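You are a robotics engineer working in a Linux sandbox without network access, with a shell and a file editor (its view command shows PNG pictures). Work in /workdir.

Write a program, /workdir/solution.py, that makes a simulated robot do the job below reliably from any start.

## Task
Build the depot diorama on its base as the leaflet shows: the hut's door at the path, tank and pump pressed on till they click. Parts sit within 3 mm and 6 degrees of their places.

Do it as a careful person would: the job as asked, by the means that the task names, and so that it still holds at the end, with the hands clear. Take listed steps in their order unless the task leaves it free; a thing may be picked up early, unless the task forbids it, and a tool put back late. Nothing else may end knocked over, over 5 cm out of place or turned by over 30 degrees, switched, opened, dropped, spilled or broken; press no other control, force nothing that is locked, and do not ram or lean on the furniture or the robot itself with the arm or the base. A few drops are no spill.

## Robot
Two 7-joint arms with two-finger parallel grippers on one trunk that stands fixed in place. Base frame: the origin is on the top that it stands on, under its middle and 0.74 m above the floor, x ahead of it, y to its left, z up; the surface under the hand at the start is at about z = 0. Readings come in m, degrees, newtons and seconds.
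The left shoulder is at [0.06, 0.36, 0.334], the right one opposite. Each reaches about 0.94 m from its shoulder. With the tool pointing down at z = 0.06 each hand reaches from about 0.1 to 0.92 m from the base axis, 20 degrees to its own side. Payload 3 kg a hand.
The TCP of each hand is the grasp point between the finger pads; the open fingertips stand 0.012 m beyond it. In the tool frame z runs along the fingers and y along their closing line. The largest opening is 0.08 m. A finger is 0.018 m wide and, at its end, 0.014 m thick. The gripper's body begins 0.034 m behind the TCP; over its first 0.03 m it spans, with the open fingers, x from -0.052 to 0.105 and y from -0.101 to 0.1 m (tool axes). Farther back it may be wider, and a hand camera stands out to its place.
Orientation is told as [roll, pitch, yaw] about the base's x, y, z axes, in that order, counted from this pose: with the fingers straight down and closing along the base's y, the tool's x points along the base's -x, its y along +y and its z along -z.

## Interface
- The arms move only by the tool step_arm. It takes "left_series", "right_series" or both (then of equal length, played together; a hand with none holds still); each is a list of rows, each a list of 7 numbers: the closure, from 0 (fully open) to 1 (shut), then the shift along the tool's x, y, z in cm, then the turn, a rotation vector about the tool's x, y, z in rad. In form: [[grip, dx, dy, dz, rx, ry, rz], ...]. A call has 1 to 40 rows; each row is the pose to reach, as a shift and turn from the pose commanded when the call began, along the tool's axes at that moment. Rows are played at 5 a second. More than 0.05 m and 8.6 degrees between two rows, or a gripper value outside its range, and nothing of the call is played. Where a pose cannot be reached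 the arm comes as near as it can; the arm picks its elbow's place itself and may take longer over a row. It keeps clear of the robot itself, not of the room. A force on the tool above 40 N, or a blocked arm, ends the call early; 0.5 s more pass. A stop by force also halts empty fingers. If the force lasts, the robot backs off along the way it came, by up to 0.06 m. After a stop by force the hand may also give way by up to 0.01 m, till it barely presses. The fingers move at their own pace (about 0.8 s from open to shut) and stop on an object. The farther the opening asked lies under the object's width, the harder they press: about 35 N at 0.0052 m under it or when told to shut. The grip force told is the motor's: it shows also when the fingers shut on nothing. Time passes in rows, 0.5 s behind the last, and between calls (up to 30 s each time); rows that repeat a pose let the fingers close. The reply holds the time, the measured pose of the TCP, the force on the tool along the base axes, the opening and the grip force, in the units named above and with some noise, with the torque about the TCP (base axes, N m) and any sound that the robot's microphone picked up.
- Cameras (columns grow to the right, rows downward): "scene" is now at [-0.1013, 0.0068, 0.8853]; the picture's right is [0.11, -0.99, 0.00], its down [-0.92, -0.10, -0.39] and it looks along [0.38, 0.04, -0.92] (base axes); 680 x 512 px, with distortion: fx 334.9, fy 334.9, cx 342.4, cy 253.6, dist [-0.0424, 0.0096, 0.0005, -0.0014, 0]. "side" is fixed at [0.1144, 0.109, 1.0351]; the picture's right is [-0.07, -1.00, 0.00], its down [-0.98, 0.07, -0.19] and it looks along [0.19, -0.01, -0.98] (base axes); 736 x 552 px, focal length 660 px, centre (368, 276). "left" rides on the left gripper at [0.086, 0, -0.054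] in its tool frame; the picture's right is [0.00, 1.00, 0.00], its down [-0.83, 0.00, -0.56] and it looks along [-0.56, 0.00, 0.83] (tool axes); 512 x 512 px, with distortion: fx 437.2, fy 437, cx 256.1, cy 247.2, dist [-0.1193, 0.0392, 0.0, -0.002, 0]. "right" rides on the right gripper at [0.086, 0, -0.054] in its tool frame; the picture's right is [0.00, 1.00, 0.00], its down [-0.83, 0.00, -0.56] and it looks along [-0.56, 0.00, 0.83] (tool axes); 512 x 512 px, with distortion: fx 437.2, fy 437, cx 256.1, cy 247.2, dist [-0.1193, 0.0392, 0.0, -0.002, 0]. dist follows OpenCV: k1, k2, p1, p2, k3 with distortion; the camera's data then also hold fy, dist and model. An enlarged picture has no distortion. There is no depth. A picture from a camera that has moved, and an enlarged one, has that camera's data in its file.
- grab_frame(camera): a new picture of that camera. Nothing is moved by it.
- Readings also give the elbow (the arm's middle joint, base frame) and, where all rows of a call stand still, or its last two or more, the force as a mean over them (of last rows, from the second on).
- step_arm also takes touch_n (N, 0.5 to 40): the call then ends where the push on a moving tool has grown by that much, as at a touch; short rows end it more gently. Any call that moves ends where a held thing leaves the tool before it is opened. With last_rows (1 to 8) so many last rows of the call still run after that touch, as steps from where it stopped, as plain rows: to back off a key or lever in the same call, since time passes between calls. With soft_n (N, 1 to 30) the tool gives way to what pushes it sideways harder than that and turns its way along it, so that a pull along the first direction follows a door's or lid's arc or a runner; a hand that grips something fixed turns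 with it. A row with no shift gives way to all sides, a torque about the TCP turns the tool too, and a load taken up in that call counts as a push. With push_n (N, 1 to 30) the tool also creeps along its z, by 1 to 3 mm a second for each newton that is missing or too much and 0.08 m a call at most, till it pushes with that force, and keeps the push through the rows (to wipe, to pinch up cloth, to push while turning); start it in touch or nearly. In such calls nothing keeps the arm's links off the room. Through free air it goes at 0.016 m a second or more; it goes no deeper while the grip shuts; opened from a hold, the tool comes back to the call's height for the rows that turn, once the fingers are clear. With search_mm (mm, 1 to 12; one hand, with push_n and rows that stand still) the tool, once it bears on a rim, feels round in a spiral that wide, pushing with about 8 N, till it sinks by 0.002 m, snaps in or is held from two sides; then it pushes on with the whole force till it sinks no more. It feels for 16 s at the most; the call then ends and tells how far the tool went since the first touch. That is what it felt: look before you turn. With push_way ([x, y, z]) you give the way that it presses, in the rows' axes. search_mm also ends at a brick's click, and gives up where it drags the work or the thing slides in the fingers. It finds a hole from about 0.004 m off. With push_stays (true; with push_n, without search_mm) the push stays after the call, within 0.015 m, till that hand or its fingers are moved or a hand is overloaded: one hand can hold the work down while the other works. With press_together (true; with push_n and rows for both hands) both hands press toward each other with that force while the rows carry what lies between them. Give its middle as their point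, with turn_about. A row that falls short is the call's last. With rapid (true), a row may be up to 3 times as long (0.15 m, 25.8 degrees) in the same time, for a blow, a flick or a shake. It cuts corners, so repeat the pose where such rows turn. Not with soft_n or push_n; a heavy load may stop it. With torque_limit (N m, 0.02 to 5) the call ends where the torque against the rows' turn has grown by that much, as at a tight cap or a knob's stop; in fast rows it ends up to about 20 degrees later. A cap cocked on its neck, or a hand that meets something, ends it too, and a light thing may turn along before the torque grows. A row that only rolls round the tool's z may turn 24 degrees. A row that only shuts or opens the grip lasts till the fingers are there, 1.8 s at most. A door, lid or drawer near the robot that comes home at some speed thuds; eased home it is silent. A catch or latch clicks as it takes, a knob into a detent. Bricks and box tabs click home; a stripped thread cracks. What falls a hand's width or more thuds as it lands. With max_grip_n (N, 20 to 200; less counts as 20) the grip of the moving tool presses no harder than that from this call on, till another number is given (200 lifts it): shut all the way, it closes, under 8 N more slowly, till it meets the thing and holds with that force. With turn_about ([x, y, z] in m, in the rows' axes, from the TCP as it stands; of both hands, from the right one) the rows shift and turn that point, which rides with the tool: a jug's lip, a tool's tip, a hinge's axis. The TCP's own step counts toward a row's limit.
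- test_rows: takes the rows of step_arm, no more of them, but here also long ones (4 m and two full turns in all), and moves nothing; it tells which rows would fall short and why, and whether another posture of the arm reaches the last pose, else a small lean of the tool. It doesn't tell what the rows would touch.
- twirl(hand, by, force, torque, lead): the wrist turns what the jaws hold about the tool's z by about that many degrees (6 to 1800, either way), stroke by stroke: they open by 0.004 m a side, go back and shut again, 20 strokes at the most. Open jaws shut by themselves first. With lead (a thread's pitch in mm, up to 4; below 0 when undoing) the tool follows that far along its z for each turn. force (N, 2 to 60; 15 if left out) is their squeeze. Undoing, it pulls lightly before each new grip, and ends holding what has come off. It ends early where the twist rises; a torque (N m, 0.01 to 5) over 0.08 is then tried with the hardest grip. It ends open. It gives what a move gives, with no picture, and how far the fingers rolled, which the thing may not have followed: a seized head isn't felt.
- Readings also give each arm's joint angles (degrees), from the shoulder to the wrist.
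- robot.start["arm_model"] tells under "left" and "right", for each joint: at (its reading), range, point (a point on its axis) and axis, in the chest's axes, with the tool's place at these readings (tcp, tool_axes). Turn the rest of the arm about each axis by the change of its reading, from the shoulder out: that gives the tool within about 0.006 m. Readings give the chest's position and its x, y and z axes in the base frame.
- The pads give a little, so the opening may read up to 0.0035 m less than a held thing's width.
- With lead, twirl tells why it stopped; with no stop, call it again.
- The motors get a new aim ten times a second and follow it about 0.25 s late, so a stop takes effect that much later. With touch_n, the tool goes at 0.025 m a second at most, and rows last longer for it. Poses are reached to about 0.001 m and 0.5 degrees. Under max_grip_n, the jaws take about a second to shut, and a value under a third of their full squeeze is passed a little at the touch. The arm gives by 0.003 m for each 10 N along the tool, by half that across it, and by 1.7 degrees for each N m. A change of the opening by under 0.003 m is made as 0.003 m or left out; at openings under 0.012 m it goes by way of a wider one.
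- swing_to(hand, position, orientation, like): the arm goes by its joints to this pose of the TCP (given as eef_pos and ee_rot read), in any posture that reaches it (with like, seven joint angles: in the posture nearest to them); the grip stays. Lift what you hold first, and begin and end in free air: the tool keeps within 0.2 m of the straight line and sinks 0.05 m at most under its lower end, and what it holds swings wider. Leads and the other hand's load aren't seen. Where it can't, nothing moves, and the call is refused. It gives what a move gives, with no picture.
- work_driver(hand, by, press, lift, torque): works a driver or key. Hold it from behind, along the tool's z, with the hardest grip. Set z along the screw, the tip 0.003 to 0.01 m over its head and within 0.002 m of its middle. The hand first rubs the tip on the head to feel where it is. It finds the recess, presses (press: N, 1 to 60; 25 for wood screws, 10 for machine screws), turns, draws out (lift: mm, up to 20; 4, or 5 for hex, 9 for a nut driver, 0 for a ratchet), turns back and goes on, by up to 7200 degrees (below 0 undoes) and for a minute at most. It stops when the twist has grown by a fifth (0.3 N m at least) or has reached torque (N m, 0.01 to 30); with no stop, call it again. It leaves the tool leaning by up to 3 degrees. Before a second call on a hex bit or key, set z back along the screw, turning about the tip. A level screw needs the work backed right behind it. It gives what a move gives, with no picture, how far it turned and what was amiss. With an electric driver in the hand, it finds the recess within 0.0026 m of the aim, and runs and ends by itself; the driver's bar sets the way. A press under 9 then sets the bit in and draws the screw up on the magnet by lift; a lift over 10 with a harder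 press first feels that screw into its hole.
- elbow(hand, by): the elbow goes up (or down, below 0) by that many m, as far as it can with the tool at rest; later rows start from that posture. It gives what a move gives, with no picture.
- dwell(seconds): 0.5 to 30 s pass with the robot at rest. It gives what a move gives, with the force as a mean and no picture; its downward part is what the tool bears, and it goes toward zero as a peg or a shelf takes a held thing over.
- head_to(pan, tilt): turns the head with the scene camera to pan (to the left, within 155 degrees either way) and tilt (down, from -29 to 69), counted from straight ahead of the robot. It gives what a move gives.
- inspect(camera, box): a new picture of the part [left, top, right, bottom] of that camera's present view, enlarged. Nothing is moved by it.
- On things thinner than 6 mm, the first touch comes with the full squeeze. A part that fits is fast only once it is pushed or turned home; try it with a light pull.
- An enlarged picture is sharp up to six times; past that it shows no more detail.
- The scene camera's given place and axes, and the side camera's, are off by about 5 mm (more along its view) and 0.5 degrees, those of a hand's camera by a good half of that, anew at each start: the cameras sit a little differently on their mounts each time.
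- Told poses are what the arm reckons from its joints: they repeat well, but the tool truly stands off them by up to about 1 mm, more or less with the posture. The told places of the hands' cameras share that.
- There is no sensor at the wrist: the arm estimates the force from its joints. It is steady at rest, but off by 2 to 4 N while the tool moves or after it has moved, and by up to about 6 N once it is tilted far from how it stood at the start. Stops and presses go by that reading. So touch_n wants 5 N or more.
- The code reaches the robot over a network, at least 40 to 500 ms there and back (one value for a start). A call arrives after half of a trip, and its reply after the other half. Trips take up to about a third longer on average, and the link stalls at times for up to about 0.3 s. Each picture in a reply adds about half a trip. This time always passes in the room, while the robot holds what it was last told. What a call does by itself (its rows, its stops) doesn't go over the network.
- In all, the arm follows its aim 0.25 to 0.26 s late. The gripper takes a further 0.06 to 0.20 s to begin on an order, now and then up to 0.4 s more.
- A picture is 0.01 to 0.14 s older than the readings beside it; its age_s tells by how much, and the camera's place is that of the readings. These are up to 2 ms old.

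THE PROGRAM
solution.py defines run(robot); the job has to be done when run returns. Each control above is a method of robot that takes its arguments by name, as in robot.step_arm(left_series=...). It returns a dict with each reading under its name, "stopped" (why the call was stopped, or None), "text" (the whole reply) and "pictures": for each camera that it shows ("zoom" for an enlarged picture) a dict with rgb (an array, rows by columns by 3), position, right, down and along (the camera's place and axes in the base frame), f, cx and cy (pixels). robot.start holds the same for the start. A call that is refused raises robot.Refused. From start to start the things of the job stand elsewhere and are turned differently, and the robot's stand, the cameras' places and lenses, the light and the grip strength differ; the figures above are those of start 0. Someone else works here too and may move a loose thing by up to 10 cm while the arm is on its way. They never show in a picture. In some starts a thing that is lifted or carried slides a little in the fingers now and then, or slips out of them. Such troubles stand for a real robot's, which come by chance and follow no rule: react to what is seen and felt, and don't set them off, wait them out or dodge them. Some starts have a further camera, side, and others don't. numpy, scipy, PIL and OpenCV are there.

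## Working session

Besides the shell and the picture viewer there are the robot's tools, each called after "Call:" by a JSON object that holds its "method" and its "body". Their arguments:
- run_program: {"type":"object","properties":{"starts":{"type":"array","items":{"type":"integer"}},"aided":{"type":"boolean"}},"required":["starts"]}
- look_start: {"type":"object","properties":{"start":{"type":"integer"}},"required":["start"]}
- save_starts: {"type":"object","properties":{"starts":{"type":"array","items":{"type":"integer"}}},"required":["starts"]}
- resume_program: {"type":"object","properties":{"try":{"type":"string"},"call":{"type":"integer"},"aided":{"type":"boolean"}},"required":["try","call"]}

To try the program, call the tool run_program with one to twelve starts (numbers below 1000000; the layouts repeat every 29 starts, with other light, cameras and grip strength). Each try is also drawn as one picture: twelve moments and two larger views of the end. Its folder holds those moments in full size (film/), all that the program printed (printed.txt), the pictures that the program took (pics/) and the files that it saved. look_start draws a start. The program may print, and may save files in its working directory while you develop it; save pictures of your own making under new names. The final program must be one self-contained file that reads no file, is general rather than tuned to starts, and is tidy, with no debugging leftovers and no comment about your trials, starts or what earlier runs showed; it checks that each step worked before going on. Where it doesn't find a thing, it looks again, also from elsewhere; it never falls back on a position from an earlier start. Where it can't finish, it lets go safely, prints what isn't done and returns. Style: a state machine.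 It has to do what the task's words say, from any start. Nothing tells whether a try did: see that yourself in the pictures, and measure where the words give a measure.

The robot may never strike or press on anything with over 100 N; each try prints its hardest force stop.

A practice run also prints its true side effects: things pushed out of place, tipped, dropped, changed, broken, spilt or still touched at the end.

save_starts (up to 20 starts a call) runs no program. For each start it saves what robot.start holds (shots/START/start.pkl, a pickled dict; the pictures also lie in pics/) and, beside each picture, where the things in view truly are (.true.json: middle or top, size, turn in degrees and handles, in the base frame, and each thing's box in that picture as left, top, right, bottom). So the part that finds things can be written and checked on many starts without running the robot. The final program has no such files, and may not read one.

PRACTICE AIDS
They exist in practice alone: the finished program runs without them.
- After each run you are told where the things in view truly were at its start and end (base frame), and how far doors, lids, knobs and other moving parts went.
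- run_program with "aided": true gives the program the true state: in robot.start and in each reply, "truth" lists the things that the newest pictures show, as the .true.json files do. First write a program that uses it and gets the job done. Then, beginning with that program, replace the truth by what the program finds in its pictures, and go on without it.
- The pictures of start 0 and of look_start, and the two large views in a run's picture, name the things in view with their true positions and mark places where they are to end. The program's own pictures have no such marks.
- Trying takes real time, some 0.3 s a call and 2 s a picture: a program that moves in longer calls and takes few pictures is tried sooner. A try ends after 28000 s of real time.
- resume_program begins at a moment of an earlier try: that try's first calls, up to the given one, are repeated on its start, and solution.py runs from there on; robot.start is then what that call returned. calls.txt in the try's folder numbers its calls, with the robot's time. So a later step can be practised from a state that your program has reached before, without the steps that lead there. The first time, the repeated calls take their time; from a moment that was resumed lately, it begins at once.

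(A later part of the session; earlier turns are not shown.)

```bash
cd /workdir && cat src/k_crew.py src/e_rig.py src/g_room.py
```

```text
# ------------------------------------------------- going about and looking

# How a part may have slid between the pads, in the tool's frame.
SLIDES = [shift(x=x * MM, z=z * MM) @ turn(Y, angle) for x, z, angle in ((-6, 0, 0), (6, 0, 0), (0, 6, 0), (0, 2, -8), (0, 2, 8))]
SWIVELS = [shift(z=0.012)] + [shift(z=0.004) @ turn(Y, angle) for angle in (-18, 18, -32, 32, -50, 50)]


def held_leeway(tool, centre, shifts, turns):
    """The information matrix of a held part known to so many mm and degrees along the tool's axes."""
    back = tool[:3, :3].T
    slopes = np.block([[back, back @ np.cross(centre - tool[:3, 3], np.eye(3)).T], [np.zeros((3, 3)), back]])
    return slopes.T @ np.diag(1 / np.r_[np.multiply(shifts, MM), np.radians(turns)] ** 2) @ slopes


class Crew:
    """The arms and cameras at work in the room."""

    def __init__(self, rig, room):
        self.rig, self.room = rig, room
        self.loads = dict.fromkeys(HANDS, ())
        self.seen_at_start = dict(rig.frames)

    def space(self, hand):
        rival = other(hand)
        more = [apply(self.rig.tool(rival), hand_skin(self.rig.opening(rival), self.rig.opening(rival)))]
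        if self.loads[rival]:
            solid, pose = self.loads[rival]
            more.append(apply(self.rig.tool(rival) @ pose, solid.skin))
        return Space(self.rig, hand, Obstacles(self.room, more=more), self.rig.posture(rival))

    def swing(self, hand, goal):
        """Takes an arm to a posture by a way that is clear; by another one where the arm won't go along."""
        rig = self.rig
        if np.abs(rig.posture(hand) - goal).max() < 0.03:
            return
        space, load = self.space(hand), load_balls(rig.opening(hand), *self.loads[hand])
        for attempt in range(5):
            route = space.route(rig.posture(hand), goal, load, attempt)
            if route is None:
                break
            legs = [leg for a, b in zip(route, route[1:]) for leg in space.legs(a, b, 0.7 ** attempt)]
            if all(rig.swing(hand, leg) for leg in legs):
                return
        if np.any(np.greater(gap(rig.tool(hand), space.arm.tool(goal)), (0.015, 3))):
            raise Trouble(f'there is no clear way for the {hand} arm')

    def parked(self, hand):
        return np.abs(self.rig.posture(hand) - PARK[hand]).max() < 0.3

    def park(self, hand):
        if not self.parked(hand):
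            self.swing(hand, PARK[hand])

    def travel(self, hand, goal):
        """Takes an arm to a posture; the other one first gets out of the way, unless it holds something."""
        if not self.loads[other(hand)]:
            self.park(other(hand))
        self.swing(hand, goal)

    def ease(self, hand, goal, away, within=0.35 * MM):
        """Brings the tool exactly to a pose. Its joints stick in tiny moves, so it backs away for each correction."""
        for _ in range(3):
            self.rig.glide(hand, [shift(*away * 4 * MM) @ goal] * 2 + [goal], pace=0.012)
            miss = offset_from(goal, self.rig.tool(hand), np.zeros(3))
            if np.linalg.norm(np.cross(miss[:3], away)) < within and np.linalg.norm(miss[3:]) < within / 0.06:
                return
        if np.any(np.greater(gap(self.rig.tool(hand), goal), (2.5 * MM, 2))):
            raise Trouble(f'the {hand} hand falls short')

    def holds(self, hand):
        return self.rig.opening(hand) > 1.5 * MM

    def let_go(self, hand, opening):
        self.rig.set_jaws(hand, min(self.rig.opening(hand) + 4 * MM, opening), opening)
        self.loads[hand] = ()
        self.rig.glide(hand, [self.rig.tool(hand) @ shift(z=-BACK_OFF)], pace=0.008)

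    def set_down(self, hand):
        """Lowers what a hand holds till it touches, and lets go of it there."""
        if self.loads[hand]:
            tool = self.rig.tool(hand)
            self.rig.glide(hand, [shift(z=-tool[2, 3]) @ tool], pace=0.004, touch_n=6)
            self.let_go(hand, self.rig.opening(hand) + 0.012)

    def calibrate(self):
        """Finds how each hand's camera sits, from the fingers in its first picture."""
        for hand in HANDS:
            view, tool = self.seen_at_start[hand], self.rig.tool(hand)
            fingers, palm = hand_bodies(tool, self.rig.opening(hand))
            fit = fit_pose(fingers[0], tool, [view], [palm], 7 * MM, leeway(3, 3, 0.3, 0.3))
            if fit.quality > 0.35:
                view.camera.learn(view, fingers[0], fit, tool, leeway(0.3, 0.3, 2, 2))

    def scan(self, name, points=None):
        """Takes a picture and brings the room up to date by it."""
        view = self.rig.view(name, points)
        self.room.review(view)
        self.room.search(view, self.room.missing())
        return view

    def stations(self, hand, point, distance, thing):
        """(cost, posture) of places from which a hand's camera sees a point, and the thing there."""
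        space = Space(self.rig, hand, Obstacles(self.room), PARK[other(hand)])
        load, now = load_balls(self.rig.opening(hand), *self.loads[hand]), self.rig.posture(hand)
        around, found = self.room.bodies(thing) + [(MAST, np.eye(4))], []
        for farther, tilt, yaw in itertools.product((0, 0.08, 0.2), (-15, 0, 17, 34), range(0, 360, 30)):
            tool = turn(Z, yaw) @ frame(DOWN) @ turn(Y, tilt)
            camera = tool @ self.rig.mount[hand]
            place = shift(*point - apply(camera, (distance + farther) * Z))
            postures, costs = space.postures(place @ tool, load)
            if len(postures):
                costs += 0.35 * np.linalg.norm((postures - now) * JOINT_EFFORT, axis=1) + 12 * farther + abs(tilt - 10) / 60
                hidden = 1 - shown_share(thing.solid, thing.pose, (place @ camera)[:3, 3], around) if thing else 0
                found.append((costs.min() + 6 * hidden, postures[costs.argmin()]))
        return found

    def look_at(self, point, distance=0.27, thing=None):
        """Brings the handiest camera near a point and scans what it shows."""
        hands = [hand for hand in HANDS if not self.loads[other(hand)]]
        choices = [(cost + (not self.parked(other(hand))), hand, posture)
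                   for hand in hands for cost, posture in self.stations(hand, point, distance, thing)]
        if not choices:
            raise Trouble('no camera gets near')
        _, hand, posture = min(choices, key=lambda choice: choice[0])
        self.travel(hand, posture)
        return self.scan(hand)

    def overview(self):
        """Scans the table from above, with the arms out of the way; yields each view."""
        for hand in sorted(HANDS, key=lambda h: -self.rig.tool(h)[2, 3]):
            self.park(hand)
        yield self.scan('scene')
        head = self.rig.frames['scene']
        middle = (self.room.base.centre if self.room.base.local is not None else head.on_level(head.size / 2, 0))[1]
        for x, y in itertools.product((0.18, 0.5), (middle - 0.28, middle + 0.17)):
            yield self.scan('scene', slab(x, y, 0.4, 0.5, 0, 0))
        for hand in HANDS:
            yield self.scan(hand)

    def comb(self, thing):
        """Looks over the table from near by, outward from where a thing is likeliest; yields each view."""
        room = self.room
        likely = [t for t in (thing, room.floors[2 if thing.kind in WALLS + ('roof',) else 1], room.base) if t.local is not None]
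        start = likely[0].centre[:2] if likely else np.array([0.35, 0.2])
        spots = start + lattice((-0.6, -0.8), (0.61, 0.81), 0.2).reshape(-1, 2)
        spots = spots[(spots[:, 0] > -0.05) & (spots[:, 0] < 0.7)]
        for spot in sorted(spots, key=lambda s: np.linalg.norm(s - start))[:14]:
            try:
                yield self.look_at(np.r_[spot, 0.02], 0.36)
            except Trouble:
                continue

    def sharpen(self, thing):
        """Makes sure that a thing has been seen from near by."""
        while not thing.found:
            self.find(thing.host if thing.seen else thing)
        if thing.blur > SHARP:
            self.look_at(thing.centre, 0.23 + 0.85 * thing.solid.radius, thing)
            if not thing.found:
                raise Trouble(f'the {thing.kind} is not where it was seen')

    def find(self, thing):
        """Searches till a thing is found."""
        views = itertools.chain(self.overview(), self.comb(thing))
        while not thing.seen:
            if next(views, None) is None:
                raise Trouble(f'the {thing.kind} is nowhere to be seen')
# ------------------------------------------------------------ the controls

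FULL_OPENING = 0.08
GIVE = 0.3 * MM  # of the arm, for each newton along the tool


class Trouble(Exception):
    """A step did not go as it should."""


class Rig:
    """The robot's controls in terms of poses, with its latest readings."""

    def __init__(self, robot):
        self.robot, self.readings = robot, dict(robot.start, pictures=None)
        self.arms = {hand: Arm(hand, robot.start) for hand in HANDS}
        self.closure = {hand: max(0.0, 1 - self.opening(hand) / FULL_OPENING) for hand in HANDS}
        self.cameras = {name: Camera(name) for name in HANDS + ('scene',)}
        self.frames = {name: View(robot.start['pictures'][name], camera) for name, camera in self.cameras.items()}
        self.trim, self.clicks = dict.fromkeys(HANDS, np.eye(4)), 0
        self.mount = {hand: inverse(self.tool(hand)) @ self.frames[hand].told for hand in HANDS}

    def call(self, control, **arguments):
        try:
            reply = getattr(self.robot, control)(**arguments)
        except self.robot.Refused as refusal:
            raise Trouble(f'{control} was refused: {refusal}') from None
        self.readings.update(reply, pictures=None)
        self.clicks += any(sound in str(reply.get('heard')) for sound in ('click', 'snap'))
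        return reply

    def tool(self, hand):
        """The tool's pose by the arm's readings, trimmed to agree with its camera's last picture."""
        rot = Rotation.from_euler('xyz', self.readings[hand + '_ee_rot'], degrees=True).as_matrix()
        return frame(rot @ DOWN, self.readings[hand + '_eef_pos']) @ self.trim[hand]

    def posture(self, hand):
        return self.arms[hand].posture(self.readings[hand + '_joint angles'])

    def opening(self, hand):
        return self.readings[hand + '_opening']

    def force(self, hand):
        return np.array(self.readings[hand + '_force'])

    def glide(self, hand, poses, pace=0.02, **options):
        """Moves the tool in straight lines through poses, by pace (m) a row. Tells why it stopped, if it did."""
        back = inverse(self.tool(hand))
        rows, last = [], np.zeros(6)
        for pose in poses:
            goal = to_twist(back @ pose)
            way, angle = np.linalg.norm((goal - last).reshape(2, 3), axis=1)
            count = int(max(way / pace, angle / min(0.13, 8 * pace))) + 1
            rows += list(np.linspace(last, goal, count + 1)[1:])
            last = goal
        done = np.eye(4)
        for first in range(0, len(rows), 40):
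            steps = [to_twist(inverse(done) @ from_twist(row)) for row in rows[first:first + 40]]
            series = [[self.closure[hand], *(100 * s[:3]).tolist(), *s[3:].tolist()] for s in steps]
            stopped = self.call('step_arm', **{hand + '_series': series}, **options)['stopped']
            if stopped:
                return stopped
            done = done @ from_twist(steps[-1])
        return None

    def set_jaws(self, hand, *openings, **options):
        """Takes the fingers through these openings with the tool at rest."""
        closures = [float(np.clip(1 - opening / FULL_OPENING, 0, 1)) for opening in openings]
        self.closure[hand] = closures[-1]
        self.call('step_arm', **{hand + '_series': [[c] + [0.0] * 6 for c in closures + closures[-1:]]}, **options)

    def push(self, hand, way, force, seconds=1.0, **options):
        """Lets the tool creep along a way till it pushes with a force, then takes the push off again."""
        rows = [[self.closure[hand]] + [0.0] * 6] * int(5 * seconds)
        self.call('step_arm', **{hand + '_series': rows}, push_n=force,
                  push_way=(way @ self.tool(hand)[:3, :3]).tolist(), **options)
        excess = -self.force(hand) @ way - 3
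        if excess > 2:
            self.glide(hand, [shift(*-way * GIVE * excess) @ self.tool(hand)], pace=0.005)

    def swing(self, hand, posture):
        """Swings an arm toward a posture, and tells whether it is there now."""
        arm = self.arms[hand]
        tool = arm.tool(posture)
        angles = Rotation.from_matrix(tool[:3, :3] @ DOWN).as_euler('xyz', degrees=True)
        try:
            reply = self.call('swing_to', hand=hand, position=tool[:3, 3].tolist(), orientation=angles.tolist(),
                              like=arm.reading(posture).tolist())
        except Trouble:
            return False
        if reply['stopped']:
            raise Trouble(reply['stopped'])
        return gap(self.tool(hand), tool)[0] < 0.015 and np.abs(self.posture(hand) - posture).max() < 0.3

    def balls(self, hand):
        arm = self.arms[hand]
        return arm.balls(arm.frames(self.posture(hand)))[0]

    def zoom_box(self, name, points):
        whole = self.frames[name]
        if name in HANDS:
            whole.told = self.tool(name) @ self.mount[name]
        pixels = np.clip(whole.project(points), 0, whole.size)
        share = np.clip((np.ptp(pixels, axis=0) / whole.size).max() + 0.04, 0.17, 1)
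        half = share * whole.size / 2
        middle = np.clip((pixels.min(0) + pixels.max(0)) / 2, half, whole.size - half)
        return np.r_[middle - half, middle + half].round().astype(int).tolist() if share < 0.85 else None

    def view(self, name, points=None):
        """A new picture; with points, enlarged on them."""
        box = None if points is None else self.zoom_box(name, points)
        if box:
            view = View(self.call('inspect', camera=name, box=box)['pictures']['zoom'], self.cameras[name])
        else:
            view = View(self.call('grab_frame', camera=name)['pictures'][name], self.cameras[name])
            self.frames[name].told = view.told
        if name in HANDS:
            self.trim[name] = self.trim[name] @ inverse(self.tool(name)) @ view.told @ inverse(self.mount[name])
            view.screens = hand_bodies(self.tool(name), self.opening(name))
        for hand in HANDS:
            shown = BALL_LINK < (5 if hand == name else 9)
            view.screens.append((Balls(self.balls(hand)[shown], BALL_SIZE[shown] + 0.008), np.eye(4)))
        view.screens.append((MAST, np.eye(4)))
        return view
# --------------------------------------------------------- what stands where

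PARTS = ('window wall', 'end wall', 'end wall', 'door wall', 'roof', 'tank', 'tree', 'trestle', 'pump', 'pipe',
         'pole', 'fence', 'fence')
SLACK = {**dict.fromkeys(SOLIDS, 0.3 * MM), **dict.fromkeys(WALLS + ('base',), 0.0), 'tree': MM, 'leaflet': MM}
# Shifts by which a part's edges fall on one another.
LOOKALIKES = {'fence': [shift(x=x * MM) for x in (-7, -3.5, 3.5, 7)]}
KIT_RADIUS = 0.62
SHARP = 3.5 * MM


class Thing:
    """A thing of the job where it was last seen; blur (m) is how far off that may be."""

    def __init__(self, kind):
        self.kind, self.solid = kind, SOLIDS[kind]
        self.host, self.local, self.blur = None, None, 1.0
        self.seen = self.held = self.built = False
        self.mirages = []

    @property
    def pose(self):
        return self.local if self.host is None else self.host.pose @ self.local

    @property
    def centre(self):
        return apply(self.pose, self.solid.centre)

    @property
    def found(self):
        return self.seen and (self.host is None or self.host.found)

    def rides(self, thing):
        return self.host is not None and (self.host is thing or self.host.rides(thing))

    def put(self, pose, blur, host=None):
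        self.local = pose if host is None else inverse(host.pose) @ pose
        self.host, self.blur, self.seen = host, blur, True

    def covers(self, points):
        """Which points lie over this fixture."""
        return np.all(np.abs(apply(inverse(self.pose), points)[..., :2]) < self.solid.high[:2], -1)


def view_error(view, point):
    """How far a view may misplace what it shows at a point."""
    return 0.5 * MM + np.linalg.norm(point - view.eye) * (0.007 if view.camera.name in HANDS else 0.014)


def flat_on_table(pose):
    return shift(z=-pose[2, 3]) @ about(pose[:3, 3], swing_onto(pose[:3, 2], Z)) @ pose


def shown_share(solid, pose, eye, around, view=None):
    """How much of a body is in sight from an eye, and within a view's frame."""
    points = apply(pose, solid.skin[::len(solid.skin) // 80 + 1])
    free = trace(around, eye, unit(points - eye))[1] > np.linalg.norm(points - eye, axis=1) - 4 * MM
    return (free if view is None else free & view.shows(points)).mean()


class Room:
    """The things of the job, kept up to date by each new view."""

    def __init__(self, arms):
        self.stands = np.vstack([STAND + arm.shoulder * [1, 1, 0] for arm in arms.values()])
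        self.things = [Thing(kind) for kind in FIXTURES + PARTS]
        self.heaps = np.zeros((0, 3))

    @property
    def base(self):
        return self.things[0]

    @property
    def floors(self):
        return self.things[:3]

    @property
    def parts(self):
        return self.things[len(FIXTURES):]

    def loose(self, kind):
        """The part of a kind that is to be built in next: of two, the one that is harder to reach."""
        return min((t for t in self.parts if t.kind == kind and not t.built),
                   key=lambda t: cdist([t.centre], self.stands).min() if t.found else np.inf)

    def imagined(self, base_pose, steps):
        """The room as it would be with the base in a pose and these steps done."""
        room = copy.deepcopy(self, {id(solid): solid for solid in SOLIDS.values()})
        room.base.put(base_pose, MM)
        for step in steps:
            part = room.loose(step.kind)
            part.put(room.named(step.support).pose @ step.seat, MM)
            part.built = True
        return room

    def named(self, kind):
        return next(t for t in self.things if t.kind == kind)

    def missing(self):
        return [t for t in self.things if not t.seen and not t.held]

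    def bodies(self, *but):
        return [(TABLE, np.eye(4))] + [(t.solid, t.pose) for t in self.things if t.found and t not in but]

    def level(self, points):
        """The height of the table, board or base under points."""
        return np.max([np.zeros(np.shape(points)[:-1])]
                      + [t.covers(points) * (GROUND if t is self.base else BOARD_TOP) * MM
                         for t in self.floors if t.seen], axis=0)

    def upright(self, thing, pose):
        """Whether a thing in a pose stands upright on one floor."""
        feet = self.level(apply(pose, thing.solid.outer[thing.solid.outer[:, 2] < MM]))
        return thing.kind in FIXTURES or (angle_between(pose[:3, 2], Z) < 6 and not np.ptp(feet))

    def settled(self, thing, pose, eye):
        """A pose slid along the line of sight till it rests on its floor."""
        points, centre = apply(pose, thing.solid.outer), apply(pose, thing.solid.centre)
        if self.upright(thing, pose):
            pose = about(centre, swing_onto(pose[:3, 2], Z)) @ pose
            points = pose[None, :3, 3]
        rise = (self.level(points) * (thing.kind not in FIXTURES) - points[:, 2]).max()
        return shift(*(centre - eye) * rise / min(centre[2] - eye[2], -0.03)) @ pose

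    def measure(self, thing, view, start, blur, solid=None):
        """Fits a resting thing in a view, from a pose that may be off by blur."""
        solid, error = solid or thing.solid, view_error(view, start[:3, 3]) / MM
        riders = [t for t in self.things if t.rides(thing) and t.seen and not t.held]
        around = self.bodies(thing, *riders) + [(t.solid, start @ inverse(thing.pose) @ t.pose) for t in riders]
        height, tilt = (0.4, error / 20) if thing.kind in FIXTURES else (0.4, 0.8) if self.upright(thing, start) else (1.5, 4)
        prior = leeway(blur / MM, max(height, error / 3), tilt, np.degrees(blur / solid.radius) + 3 * (thing.kind not in FIXTURES))
        fits = [fit_pose(solid, pose, [view], around, 1.5 * blur, prior, self.settled(thing, pose, view.eye), slack=SLACK[thing.kind])
                for pose in start @ np.array([np.eye(4), *LOOKALIKES.get(thing.kind, ())])]
        best = max(fits, key=lambda fit: fit.quality)
        return best if best.beats(fits[0], 0.4) else fits[0]

    def accept(self, thing, pose, view):
        """Takes a pose that was seen in a view for a thing's own."""
        blur, first = view_error(view, pose[:3, 3]), thing.local is None
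        if blur > SHARP:
            pose = self.settled(thing, pose, view.eye)
        hosts = [t for t in self.floors if t.seen and thing.kind not in FIXTURES and t.covers(pose[:3, 3])]
        thing.put(pose, blur, *hosts[:1])
        for kind, x, y in HOLDERS.get(thing.kind, ()) if first else ():
            for part in [t for t in self.parts if t.kind == kind and t.local is None][:1]:
                part.put(pose @ shift(x * MM, y * MM, BOARD_TOP * MM), 4 * MM, thing)

    def review(self, view, things=None):
        """Checks things against a view: corrects those that are there, and strikes those that are gone."""
        gain = colour_gain(view, self.bodies())
        if gain is not None:
            view.camera.gain = gain
            view.balance(gain)
        for thing in self.things if things is None else things:
            if not thing.found or thing.held or thing.built:
                continue
            fixture, error = thing.kind in FIXTURES, view_error(view, thing.centre)
            if not fixture and (view.camera.name not in HANDS or thing.solid.radius < 22 * view.pixel_size(thing.centre)):
                continue
            share = shown_share(thing.solid, thing.pose, view.eye, self.bodies(thing) + view.screens, view)
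            if share < (0.2 if fixture else 0.4):
                continue
            fit = self.measure(thing, view, thing.pose, thing.blur + error + MM)
            if fit.quality > 0.5:
                if thing is self.base and fit.quality > 0.6 and share > 0.35:
                    fit = self.calibrate(view, fit)
                if error < 2.5 * thing.blur:
                    self.accept(thing, fit.pose, view)
            elif share > 0.55 or things is not None:
                thing.seen = False
                if thing.blur > 2 * error:
                    thing.mirages.append(thing.centre)

    def calibrate(self, view, fit):
        """Corrects a camera's mount by the base, which lies flat on the table."""
        before = view.pose
        view.camera.learn(view, self.base.solid, fit, flat_on_table(fit.pose), leeway(500, 0.6, 0.1, 90))
        fit.pose = view.pose @ inverse(before) @ fit.pose
        return fit

    def search(self, view, things):
        """Looks for missing things in a view."""
        sketch = Sketch(view, self.bodies(), 2.5 * MM) if things else None
        for thing in things:
            fixture, best = thing.kind in FIXTURES, Fit(None)
            stocked = thing.kind in HOLDERS and thing.local is None
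            for pose in [] if thing.seen else sketch.candidates(thing.kind):
                centre = apply(pose, thing.solid.centre)
                remote = self.base.local is not None and np.linalg.norm(centre - self.base.centre) > KIT_RADIUS
                refuted = any(np.linalg.norm(centre - place) < 0.03 for place in thing.mirages)
                tiny = thing.solid.radius < 19 * view.pixel_size(centre)
                if remote or tiny or best.quality > 0.85 or (refuted and view_error(view, centre) > SHARP):
                    continue
                fit = self.measure(thing, view, pose, 4 * MM + 0.03 * thing.solid.radius, LOOKS[thing.kind] if stocked else None)
                if fit.quality > best.quality and shown_share(thing.solid, fit.pose, view.eye, view.screens, view) > 0.3:
                    best = fit
            if best.quality > (0.55 if fixture else 0.64):
                self.accept(thing, best.pose, view)
                sketch.add([(t.solid, t.pose) for t in self.things if thing in (t, t.host)])

    def follow(self, support, views, reach):
        """Measures the base anew in views from near by, and a part on it that is to bear another."""
        base = self.base
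        fit = fit_pose(base.solid, base.pose, views, self.bodies(base), reach, leeway(2, 0.6, 0.15, 0.5),
                       flat_on_table(base.pose), count=500)
        if fit.quality > 0.5:
            base.put(fit.pose, MM)
        elif fit.points > 60:
            base.seen = False
        if support is not base and base.seen:
            fit = fit_pose(support.solid, support.pose, views, self.bodies(support), reach, leeway(1, 0.3, 0.1, 1),
                           slack=SLACK[support.kind])
            if fit.quality > 0.5:
                support.put(fit.pose, MM, base)

    def seated(self, part, step, view):
        """Fits a part that should stand in its seat, or in the way to it."""
        support = self.named(step.support)
        self.follow(support, [view], 3 * MM)
        seat = min(support.pose @ step.seat @ symmetries(part.kind, 15), key=lambda pose: gap(pose, part.pose)[1])
        fits = [fit_pose(part.solid, start, [view], self.bodies(part), 3 * MM, leeway(0.6, free, 1, 1.5), slack=SLACK[part.kind])
                for start, free in ((seat, 1), (shift(z=part.pose[2, 3] - seat[2, 3]) @ seat, 4))]
        fit = fits[int(fits[1].quality > fits[0].quality + 0.03)]
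        if fit.quality > 0.45:
            part.put(fit.pose, MM, support)
        return fit

    def lose(self, part, pose):
        """Notes that a part has fallen from a pose."""
        centre = apply(pose, part.solid.centre)
        part.put(set_on(part.solid, frame(pose[:3, :3]), centre, self.level(centre)), 1.0)
        part.held = part.seen = False

    def note_clutter(self, view):
        """Takes large strange patches for heaps that grow toward their middles."""
        sketch = Sketch(view, self.bodies(), 6 * MM)
        clutter = sketch.clutter()
        inward = cv2.distanceTransform(clutter.astype(np.uint8), cv2.DIST_L2, 3)[clutter] / sketch.span(1.0)
        points = view.on_level(sketch.pixels(np.argwhere(clutter)[:, ::-1]), 0.01)
        points[:, 2] = np.minimum(0.012 + 0.45 * inward, 0.08)
        self.heaps = np.vstack([self.heaps, points])
```

```bash
cd /workdir && cat src/i_plan.py src/j_steps.py
```

```text
# ------------------------------------------------- grips and how to use them

NEVER = np.inf
# Where a part can be gripped: point (mm), closing line, width (mm), and the costs to seat it and to offer it so.
HOLDS = {
    **{kind: [((0, 0, 42), Y, 5, 0, NEVER), ((0, 0, 49), Y, 5, 0.4, NEVER), ((half - 18, 0, 46), Y, 5, 1.5, NEVER),
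              ((half - 8, 0, 40), Y, 5, NEVER, 0), ((half - 11, 0, 28), Z, 56, NEVER, 1)]
       for kind, half in zip(WALLS, (47, 31, 47))},
    'base': [((HUT[0] + 50, HUT[1] - 34, 56), line, 14, 0, NEVER) for line in (X, Y)],
    'roof': [((0, 0, 40), Y, 22, 0, NEVER), ((0, 0, 45), X, 22, 0.2, NEVER), ((0, 0, 49.5), X, 22, 1, NEVER),
             ((0, 0, -2), Y, 61, NEVER, 1)],
    'pipe': [((0, 0, 23), Y, 10, 0, NEVER), ((0, 0, 20), Y, 10, 0.1, NEVER), ((0, 0, 17), Y, 10, 0.3, NEVER),
             ((0, 0, 11), Y, 10, NEVER, 0), ((0, 0, 4), Y, 10, NEVER, 1), ((0, 0, 35), Y, 16.4, 0.7, NEVER),
             ((0, 0, 20.5), Z, 41, NEVER, NEVER)],
    'trestle': [((0, 0, 78), Y, 46, 0, NEVER), ((13, 0, 79), Y, 46, 0.5, NEVER), ((17, 0, 55), Y, 39.8, 3, 1),
                ((17, 0, 35), Y, 39.8, NEVER, 0), ((17, 0, 12), Y, 39.8, NEVER, 0.3)],
    'tank': [((0, 0, 21), Y, 45, 0, NEVER), ((0, 0, 31), Y, 46, 0.6, NEVER), ((0, 0, 6), Y, 45, NEVER, 0)],
    'pump': [((0, 0, 21), Y, 17.3, 0, NEVER), ((0, 0, 15), Y, 17.3, 0.3, 0), ((0, 0, 31), Y, 18.8, 0.3, NEVER),
             ((0, 0, 37), Y, 18.8, 0.8, NEVER), ((0, 0, 46), Y, 15.6, NEVER, NEVER), ((0, 0, 3), Y, 20.4, NEVER, 0.5),
             ((0, 0, 25.5), Z, 51, NEVER, NEVER)],
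    'tree': [((0, 0, 97), Y, 21.6, 0, NEVER), ((0, 0, 34), Y, 9.8, 0.5, 0), ((0, 0, 84), Y, 27.7, 1, NEVER)],
    'pole': [((0, 0, 119), Y, 7, 0, NEVER), ((0, 0, 100), Y, 7.2, 0.5, NEVER), ((0, 0, 70), Y, 7.4, 0.3, 0)],
    'fence': [((0, 0, 37), Y, 4.8, 0, NEVER), ((0, 0, 42), Y, 4.8, 0.3, NEVER), ((12, 0, 38), Y, 4.8, 0.5, NEVER),
              ((28, 0, 40), Y, 6, 1.5, 0), ((0, 0, 38), X, 74, 2, 0.5)],
}
STEADY = ('roof', 'tank', 'pump', 'trestle')
# The ways in which a part may be put down to be gripped anew, with their costs.
RESTS = {kind: [(*lies[0], 1)] * (kind not in ('roof', 'tank')) + [(Y, 0, 0)] * (kind in STEADY)
         for kind, lies in LIES.items()}
FINGERTIP = np.array([(side * x, 0, z) for side in (-1, 1) for x, z in ((9, -6), (9, 9), (6.5, 12.3))]) * MM
TIP_LENGTH = FINGERTIP[:, 2].max()
MEETING, ALOFT = (0.38, 0, 0.3), 0.2
FAIR_COST, MOST_COST = 4.5, 22
ELBOW_ROOM = 0.2


def symmetries(kind, step):
    return np.array([turn(Z, yaw) for yaw in range(0, 360, 360 // FOLDS[kind] if FOLDS[kind] else step)])


def lean_cost(tools):
    """A cost for tools that lean; near the table also for a slanting closing line and a camera that hangs low."""
    lean = np.degrees(np.arccos(np.clip(-tools[..., 2, 2], -1, 1)))
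    roll = np.degrees(np.arcsin(np.minimum(np.abs(tools[..., 2, 1]), 1)))
    lowest = (tools[..., 2, :3] @ HAND_CORNERS.T).min(-1) + tools[..., 2, 3]
    low = lean / 90 + (lean / 60) ** 3 + (roll / 14) ** 2 + 0.6 * np.maximum(-tools[..., 2, 0], 0)
    return np.where(tools[..., 2, 3] > ALOFT, np.where(lean > 115, np.inf, (lean / 90) ** 2),
                    np.where((lean > 82) | (roll > 33) | (lowest < 4 * MM), np.inf, low))


def breadth(skin, margin, behind):
    """How wide points in the tool's frame are, where they lie between the pads or so far behind them."""
    x, y, z = np.abs(skin[:, 0]), np.abs(skin[:, 1]), skin[:, 2]
    return 2 * y[(x < 9 * MM + margin) & (y < 0.055) & (z < 12 * MM + margin) & (z > -6 * MM - behind)].max(initial=0)


class Grip:
    """The tool's pose on a part, the width between its pads, and the width that its fingers have to pass."""

    def __init__(self, solid, pose):
        skin = apply(inverse(pose), solid.skin)
        self.pose, self.width, self.girth = pose, breadth(skin, 0, 0), breadth(skin, 3 * MM, 1)
        self.possible = self.girth < FULL_OPENING - 4 * MM and box_gap(HAND_BOXES, skin) > 3 * MM


class Stop:
    """The hand where it takes or leaves a part, with its postures there, backed off empty, and lifted with the part."""

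    def __init__(self, tool, opening, postures, cost):
        self.tool, self.opening, self.cost = tool, opening, cost
        self.posture, self.empty, self.laden = postures


class Move:
    """One hand takes a part and brings it to a goal: its seat, the other hand, or a rest on the table."""

    def __init__(self, purpose, hand, grip, take, leave, goal, cost):
        self.purpose, self.hand, self.grip, self.cost = purpose, hand, grip, cost
        self.take, self.leave, self.goal = take, leave, goal


class Goals:
    """Poses that a part may be brought to for one purpose, their costs, and from how high it is lowered there."""

    def __init__(self, purpose, lift, choices):
        self.purpose, self.lift = purpose, lift
        self.costs = np.array([cost for cost, _ in choices], float)
        self.poses = np.reshape([pose for _, pose in choices], (-1, 4, 4))

    def strike(self, pose):
        self.costs[np.all(self.poses == pose, (1, 2))] = np.inf


class Planner:
    """Chooses the hand and the grip that bring a part to its seat, by way of a rest if need be."""

    def __init__(self, rig, room, part, step, barred, offer=None, ignored=()):
        """barred lists (hand, tool) that have failed; offer is the move by which a hand holds the part out."""
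        self.rig, self.room, self.part, self.step, self.barred = rig, room, part, step, barred
        self.rooms, self.stops = {}, {}
        if offer is None:
            self.obstacles = Obstacles(room, (part, *ignored))
            self.spaces = {hand: Space(rig, hand, self.obstacles, PARK[other(hand)]) for hand in HANDS}
        else:
            self.obstacles = Obstacles(room, (part,), [apply(offer.leave.tool, hand_skin(offer.grip.width, offer.leave.opening))])
            self.spaces = {other(offer.hand): Space(rig, other(offer.hand), self.obstacles, offer.leave.posture)}

    def grips(self, pose, goals):
        """(least cost of the move, cost, the part's pose once gripped, tool on it, width) for a part that lies so."""
        kind, found = self.part.kind, []
        poses = pose @ symmetries(kind, 15)
        lying = abs(pose[2, 2]) < 0.5 and pose[2, 3] < ALOFT
        if lying and not FOLDS[kind]:
            poses = poses @ turn(Z, np.degrees(np.arctan2(pose[2, 1], pose[2, 0])))
        pliant = (lying and not FOLDS[kind]) or (kind == 'roof' and not self.part.held)
        for point, line, width, to_seat, to_offer in HOLDS[kind]:
            cost = {'seat': to_seat, 'offer': to_offer, 'rest': min(to_seat, to_offer, 2)}[goals.purpose]
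            point, along = np.multiply(point, MM), X if line is Z else -Z
            square = frame(np.c_[np.cross(line, along), line, along])
            gripped, extras = self.squeezed(poses, point, line) if pliant else (poses, 0)
            flips = () if cost is NEVER else (0, 180) if point[0] or line is Z else (0,)
            tilts = [0] if line is Z and not FOLDS[kind] else np.arange(-180, 180, 7.5)
            for tilt, flip in itertools.product(tilts, flips):
                grip = shift(*point) @ turn(line, tilt) @ square @ turn(Z, flip) @ shift(z=-3 * MM)
                costs = cost + extras + lean_cost(gripped @ grip)
                later = (lean_cost(goals.poses @ grip) + goals.costs).min(initial=np.inf)
                found += [(c + later, c, p, grip, width * MM) for c, p in zip(costs, gripped) if c + later < np.inf]
        return sorted(found, key=lambda option: option[0])

    def squeezed(self, poses, point, line):
        """The poses into which closing fingers can turn a part that lies loose, and their costs."""
        axis, pivot = poses[0, :3, 2], apply(poses[0], point)
        if line is Z:
            return about(pivot, swing_onto(axis, axis * [1, 1, 0])) @ poses, 5 * abs(axis[2])
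        skews = np.array([0, -12, 12, -24, 24, -36, 36])
        costs = (skews / 16) ** 2 + np.abs(skews) * self.part.solid.radius
        return np.vstack([about(pivot, turn(Z, skew)) @ poses for skew in skews]), np.repeat(costs, len(poses))

    def off_floor(self, tool, width):
        """A tool slid up along its pads till the fingertips clear the floor, or None if they would miss the part."""
        tips = apply(tool, np.vstack([FINGERTIP + (0, side * (width / 2 + y), 0) for side in (-1, 1) for y in (0, 0.018)]))
        up = unit(Z - tool[2, 1] * tool[:3, 1])
        rise = max((self.room.level(tips) + 1.3 * MM - tips[:, 2]).max(), 0) / up[2]
        overlap = ((FINGERTIP - 3 * MM * Z) @ tool[:3, :3].T @ -up).max() - rise
        return shift(*up * rise) @ tool if overlap > 0.8 * MM else None

    def hand_room(self, tool, grip, lift):
        """The opening with which the hand fits in at a pose, and a cost for the tightness; or None."""
        corners = apply(tool, HAND_CORNERS)
        body = min((corners[:, 2] - self.room.level(corners)).min(), self.obstacles.wall - corners[:, 0].max())
        if body < 4 * MM:
            return None
        near = self.obstacles.near(apply(tool, -0.07 * Z), 0.17)
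        near = apply(inverse(tool), near[near[:, 2] > self.room.level(tool[:3, 3]) + 0.8 * MM])
        swept = np.array([[0, 0, -BACK_OFF], [0, 0, 0]])
        for share in (0, 0.5, 1) if tool[2, 2] > -0.99 else (0,):
            body = body > 4 * MM and min(body, box_gap(HAND_BOXES + swept, near - tool[2, :3] * lift * share))
        for play in (6 * MM, 4 * MM, 2.5 * MM, 1.3 * MM) if body > 4 * MM else ():
            opening = min(grip.girth + 2 * play, FULL_OPENING)
            if box_gap(hand_boxes(grip.width, opening)[len(HAND_BOXES):] + swept, near, 3 * MM) > min(0.6 * play, 2 * MM):
                return opening, 120 * max(0.016 - body, 0) + max(3 * MM / play - 0.7, 0)
        return None

    def stop(self, hand, tool, grip, lift):
        """How a hand would stand at a pose, or None if it can't."""
        key = tool.round(4).tobytes()
        if np.linalg.norm(apply(tool, -TOOL_LENGTH * Z) - self.rig.arms[hand].shoulder) > 0.8:
            return None
        if key not in self.rooms:
            self.rooms[key] = self.hand_room(tool, grip, lift)
        if (hand, key) not in self.stops:
            self.stops[hand, key], space = None, self.spaces[hand]
            failures = sum(h == hand and np.all(np.less(gap(t, tool), (0.008, 12))) for h, t in self.barred)
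            for posture, cost in list(zip(*space.postures(tool)))[:12:3] if self.rooms[key] else ():
                shares = np.linspace(0.25, 1, 4)
                empty = space.arm.follow(posture, [tool @ shift(z=-BACK_OFF * share) for share in shares])
                laden = space.arm.follow(posture, [shift(z=lift * share) @ tool for share in shares])
                if empty is not None and laden is not None and space.gaps(np.r_[empty, laden])[0].min() > 0.012:
                    opening, tightness = self.rooms[key]
                    cost += tightness + 2 * failures + 6 * max(0.2 - space.arm.spare(np.r_[empty, laden]).min(), 0)
                    self.stops[hand, key] = Stop(tool, opening, (posture, empty[-1], laden[-1]), cost)
                    break
        return self.stops[hand, key]

    def best_leave(self, hand, grip, goals, bound=np.inf):
        """(cost, stop, goal) of the cheapest of the goals that a hand can reach with a grip."""
        best = bound, None, None
        tools = goals.poses @ grip.pose
        costs = lean_cost(tools) + goals.costs
        for k in np.argsort(costs, kind='stable')[:40]:
            stop = self.stop(hand, tools[k], grip, goals.lift) if costs[k] + 0.25 < best[0] else None
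            if stop and costs[k] + stop.cost < best[0]:
                best = costs[k] + stop.cost, stop, goals.poses[k]
        return best

    def best_move(self, pose, goals, bound, hands=HANDS):
        """The cheapest move of the part from a pose to one of the goals, or None if none is under the bound."""
        best = None
        for least, cost, gripped, grip, width in self.grips(pose, goals)[:1500]:
            if least + 0.6 >= bound:
                break
            tool = self.off_floor(gripped @ grip, width)
            grip = None if tool is None else Grip(self.part.solid, inverse(gripped) @ tool)
            if grip is None or not grip.possible or abs(grip.width - width) > 1.3 * MM:
                continue
            before = Grip(self.part.solid, inverse(pose) @ tool)
            before.width = grip.width
            for hand in sorted(self.spaces.keys() & hands):
                take = self.stop(hand, tool, before, LIFT)
                if take and least + take.cost + 0.25 < bound:
                    more, leave, goal = self.best_leave(hand, grip, goals, bound - cost - take.cost)
                    if leave:
                        bound = cost + take.cost + more
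                        best = Move(goals.purpose, hand, grip, take, leave, goal, bound)
        return best

    def rests(self, *shunned):
        """Open places on the table or a board, away from shunned points, where the part could be put down."""
        solid, middle = self.part.solid, self.room.base.centre[1]
        spots = lattice((0.12, middle - 0.55), (0.56, middle + 0.45), 0.02).reshape(-1, 2) @ np.eye(2, 3)
        levels = self.room.level(spots[:, None] + lathe([(solid.radius + 0.015, 0)], sides=8))
        tall = self.obstacles.points[self.obstacles.points[:, 2] > 0.011]
        room = cKDTree(tall[:, :2]).query(spots[:, :2])[0]
        reaches = np.array([np.linalg.norm((spots - s.arm.shoulder)[:, :2], axis=1) for s in self.spaces.values()])
        costs = 20 * np.maximum(0.13 - room, 0) + 6 * np.maximum(np.abs(reaches - 0.48) - 0.14, 0).sum(0)
        costs[(np.ptp(levels, axis=1) > 0) | (room < 0.7 * solid.radius + 0.015)] = np.inf
        for point in shunned:
            costs[np.linalg.norm(spots - point, axis=1) < ELBOW_ROOM] = np.inf
        found = []
        for _ in range(4):
            k = costs.argmin()
            for axis, angle, cost in RESTS[self.part.kind] if costs[k] < np.inf else ():
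                rolls = symmetries(self.part.kind, 90) if angle else [np.eye(4)]
                found += [(costs[k] + cost, set_on(solid, turn(Z, yaw) @ turn(axis, angle) @ roll, spots[k], levels[k, 0]))
                          for roll in rolls for yaw in range(0, 360, 45)]
            costs[np.linalg.norm(spots - spots[k], axis=1) < 0.12] = np.inf
        return Goals('rest', LIFT, found)

    def seats(self):
        """The part on its seat in each turn that looks alike, and short of it for a grip that leaves no room."""
        seat, depth = self.room.named(self.step.support).pose @ self.step.seat, self.step.depth
        return Goals('seat', depth + LIFT, [(cost, shift(z=depth * short) @ seat @ copy)
                                            for short, cost in ((0, 0), (0.25, 2), (0.5, 3))
                                            for copy in symmetries(self.part.kind, 30)])

    def offers(self, giver):
        """The part in the air between the arms, with its top toward the hand that is to take it."""
        lean = X if giver == 'left' else -X
        return Goals('offer', LIFT, [((tilt / 90) ** 2, shift(*MEETING) @ turn(lean, tilt) @ turn(Z, yaw) @ shift(*-self.part.solid.centre))
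                                     for tilt in (15, 45, 75) for yaw in range(0, 360, 90 if FOLDS[self.part.kind] else 45)])

    def takeover(self, offer, bound):
        """The cheapest move by which the other hand seats a part that is held out, or None."""
        after = Planner(self.rig, self.room, self.part, self.step, self.barred, offer)
        return after.best_move(offer.goal, self.seats(), bound)

    def handover(self, pose, bound):
        """The cheapest move that holds the part out so that the other hand can seat it, or None."""
        best = None
        for giver in HANDS:
            offers, taker = self.offers(giver), self.rig.arms[other(giver)]
            near = np.linalg.norm(self.seats().poses[0, :2, 3] - taker.shoulder[:2]) < 0.85
            for _ in range(3 * near):
                move = self.best_move(pose, offers, bound - 1, [giver])
                if move is None:
                    break
                then = self.takeover(move, bound - move.cost)
                if then:
                    move.cost += then.cost
                    best, bound = move, move.cost
                    break
                offers.strike(move.goal)
        return best

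    def onward(self, pose, bound):
        """The move that seats the part from a pose, or hands it over if that is easier; or None."""
        direct = self.best_move(pose, self.seats(), min(bound, 3 * FAIR_COST))
        if len(self.spaces) < 2 or (direct and direct.cost < FAIR_COST):
            return direct
        return self.handover(pose, direct.cost if direct else bound) or direct

    def plan(self):
        """The next move for the part, or None."""
        best = self.onward(self.part.pose, MOST_COST)
        if len(self.spaces) < 2 or (best and best.cost < 2 * FAIR_COST):
            return best
        rests, fallback = self.rests(), best
        for _ in range(3):
            move = self.best_move(self.part.pose, rests, best.cost - FAIR_COST if best else MOST_COST)
            if move is None or self.onward(move.goal, best.cost - move.cost if best else MOST_COST):
                return move or fallback
            fallback = fallback or move
            rests.strike(move.goal)
        return fallback

    def clearing(self):
        """A loose neighbour that keeps the hands from the part, and the move that stands it aside; or None."""
        for thing in self.room.parts:
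            near = thing.found and np.linalg.norm(thing.centre - self.part.centre) < ELBOW_ROOM
            if not near or thing is self.part or thing.built or thing.kind not in STEADY:
                continue
            if Planner(self.rig, self.room, self.part, self.step, self.barred, ignored=[thing]).plan():
                mover = Planner(self.rig, self.room, thing, self.step, self.barred)
                rests = mover.rests(self.part.centre)
                rests.costs += 5 * (rests.poses[:, 2, 2] < 0.9)
                move = mover.best_move(thing.pose, rests, MOST_COST)
                if move:
                    return thing, move
        return None

    def delivery(self, planned, grip):
        """The move for a part as it truly sits in the hand: as planned if it can be, else the next best; or None."""
        hand = planned.hand
        kept, offers = lambda: Goals(planned.purpose, LIFT, [(0, planned.goal)]), lambda: self.offers(hand)
        choices = {'seat': (self.seats, offers), 'offer': (offers,), 'rest': (kept,), None: ()}[planned.purpose]
        for goals in (make() for make in choices + (self.rests,)):
            goals.costs += 1.5 * np.any(goals.poses != planned.goal, (1, 2))
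            for _ in range(6):
                cost, leave, goal = self.best_leave(hand, grip, goals)
                move = Move(goals.purpose, hand, grip, planned.take, leave, goal, cost)
                if leave and (goals.purpose != 'offer' or self.takeover(move, MOST_COST)):
                    return move
                goals.strike(goal)
        return None

    def pressing(self):
        """The move that sets shut fingertips on top of the part, or None."""
        top = shift(z=self.part.solid.high[2] + TIP_LENGTH) @ frame(DOWN)
        grip, place = Grip(self.part.solid, top), apply(self.part.pose, top[:3, 3] - TIP_LENGTH * Z)
        upright = shift(*place - self.part.solid.high[2] * Z)
        goals = Goals('press', LIFT, [(abs(lean) / 5, about(place, turn(Z, yaw) @ turn(Y, lean)) @ upright)
                                      for yaw in range(0, 360, 30) for lean in (0, 15, 30)])
        moves = [Move('press', hand, grip, None, leave, goal, cost)
                 for hand in HANDS for cost, leave, goal in [self.best_leave(hand, grip, goals)] if leave]
        return min(moves, key=lambda move: move.cost, default=None)
# ------------------------------------------------------- the leaflet's steps

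class Step:
    """A part's seat on its support (mm, degrees), how deep it goes in (mm), and the parts that it needs there."""

    def __init__(self, kind, place, depth, yaw=0, support='base', needs=(), clicks=False):
        self.kind, self.depth, self.clicks = kind, depth * MM, clicks
        self.support, self.needs = support, (support, *needs)
        self.seat = shift(*np.multiply(place, MM)) @ turn(Z, yaw)

    def misfit(self, pose):
        """How far a pose on the support is off the seat: sideways (m), upward (m) and in degrees."""
        there, centre = inverse(self.seat) @ pose, SOLIDS[self.kind].centre
        way = apply(there, centre) - centre
        turns = [gap(there, copy)[1] for copy in symmetries(self.kind, 360)] if FOLDS[self.kind] else [angle_between(there[:3, 2], Z)]
        return np.linalg.norm(way[:2]), way[2], min(turns)


STEPS = (Step('window wall', (HUT[0], HUT[1] + 34, GROUND), 44),
         Step('end wall', (HUT[0] - 50, HUT[1], GROUND), 44, yaw=90),
         Step('end wall', (HUT[0] + 50, HUT[1], GROUND), 44, yaw=90),
         Step('door wall', (HUT[0], HUT[1] - 34, GROUND), 44),
         Step('roof', (*HUT, 73.2), 7, needs=WALLS),
         Step('pipe', (0, 0, 34.2), 13.8, support='roof'),
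         Step('trestle', (*TOWER, 10), 14),
         Step('tank', (0, 0, 84), 11, support='trestle', clicks=True),
         Step('pump', (*PUMP_PIN, GROUND), 11, clicks=True),
         Step('tree', (*TREE_HOLE, 10), 14),
         Step('pole', (*POLE_SOCKET, 10), 14),
         Step('fence', (*FENCE_SEATS[0], 10), 14),
         Step('fence', (*FENCE_SEATS[1], 10), 14))
MOST_SLIDE, MOST_TWIST = 0.038, 20


def base_margins(room, pose):
    """How far the base in a pose would be from what is fixed round it, and from the loose parts."""
    things = [t for t in room.things[1:] if t.found and not t.rides(room.base)]
    fixed = [room.stands, room.heaps, MAST.skin] + [apply(t.pose, t.solid.skin) for t in things if t.kind in FIXTURES]
    loose = [MAST.skin] + [apply(t.pose, t.solid.outer) for t in things if t.kind not in FIXTURES]
    beyond = [np.abs(apply(inverse(pose), np.vstack(points))) - room.base.solid.high for points in (fixed, loose)]
    return np.array([b.max(1).min() for b in beyond])


def handier_base(rig, room, first):
    """A pose near its first to which the base has to be slid lest a later step find no room; or None."""
    def cost(pose, step):
        later = room.imagined(pose, STEPS[:STEPS.index(step)])
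        planner = Planner(rig, later, later.loose(step.kind), step, [])
        move = planner.part.found and planner.best_move(planner.part.pose, planner.seats(), 2 * FAIR_COST)
        return move.cost ** 2 if move else MOST_COST ** 2

    now = room.base.pose
    costs = {step: cost(now, step) for step in STEPS if step.kind in WALLS + ('pole', 'fence')}
    if max(costs.values()) < (1.5 * FAIR_COST) ** 2:
        return None
    best, bound = None, 0.7 * sum(costs.values())
    least = np.minimum(base_margins(room, now) - 2 * MM, (0.008, 0.04))
    ways = np.vstack([np.zeros(3), unit(lathe([(1, 0)], sides=12)) * MOST_SLIDE])
    for way, yaw in itertools.product(ways, np.linspace(-MOST_TWIST, MOST_TWIST, 5)):
        pose, total = shift(*way) @ first @ turn(Z, yaw), 0
        if all(np.all(base_margins(room, blend(now, pose, share)) > least) for share in (1, 0.7, 0.35)):
            for step in sorted(costs, key=costs.get, reverse=True):
                total += cost(pose, step) if total < bound else 0
            if total < bound:
                best, bound = pose, total
    return best
```

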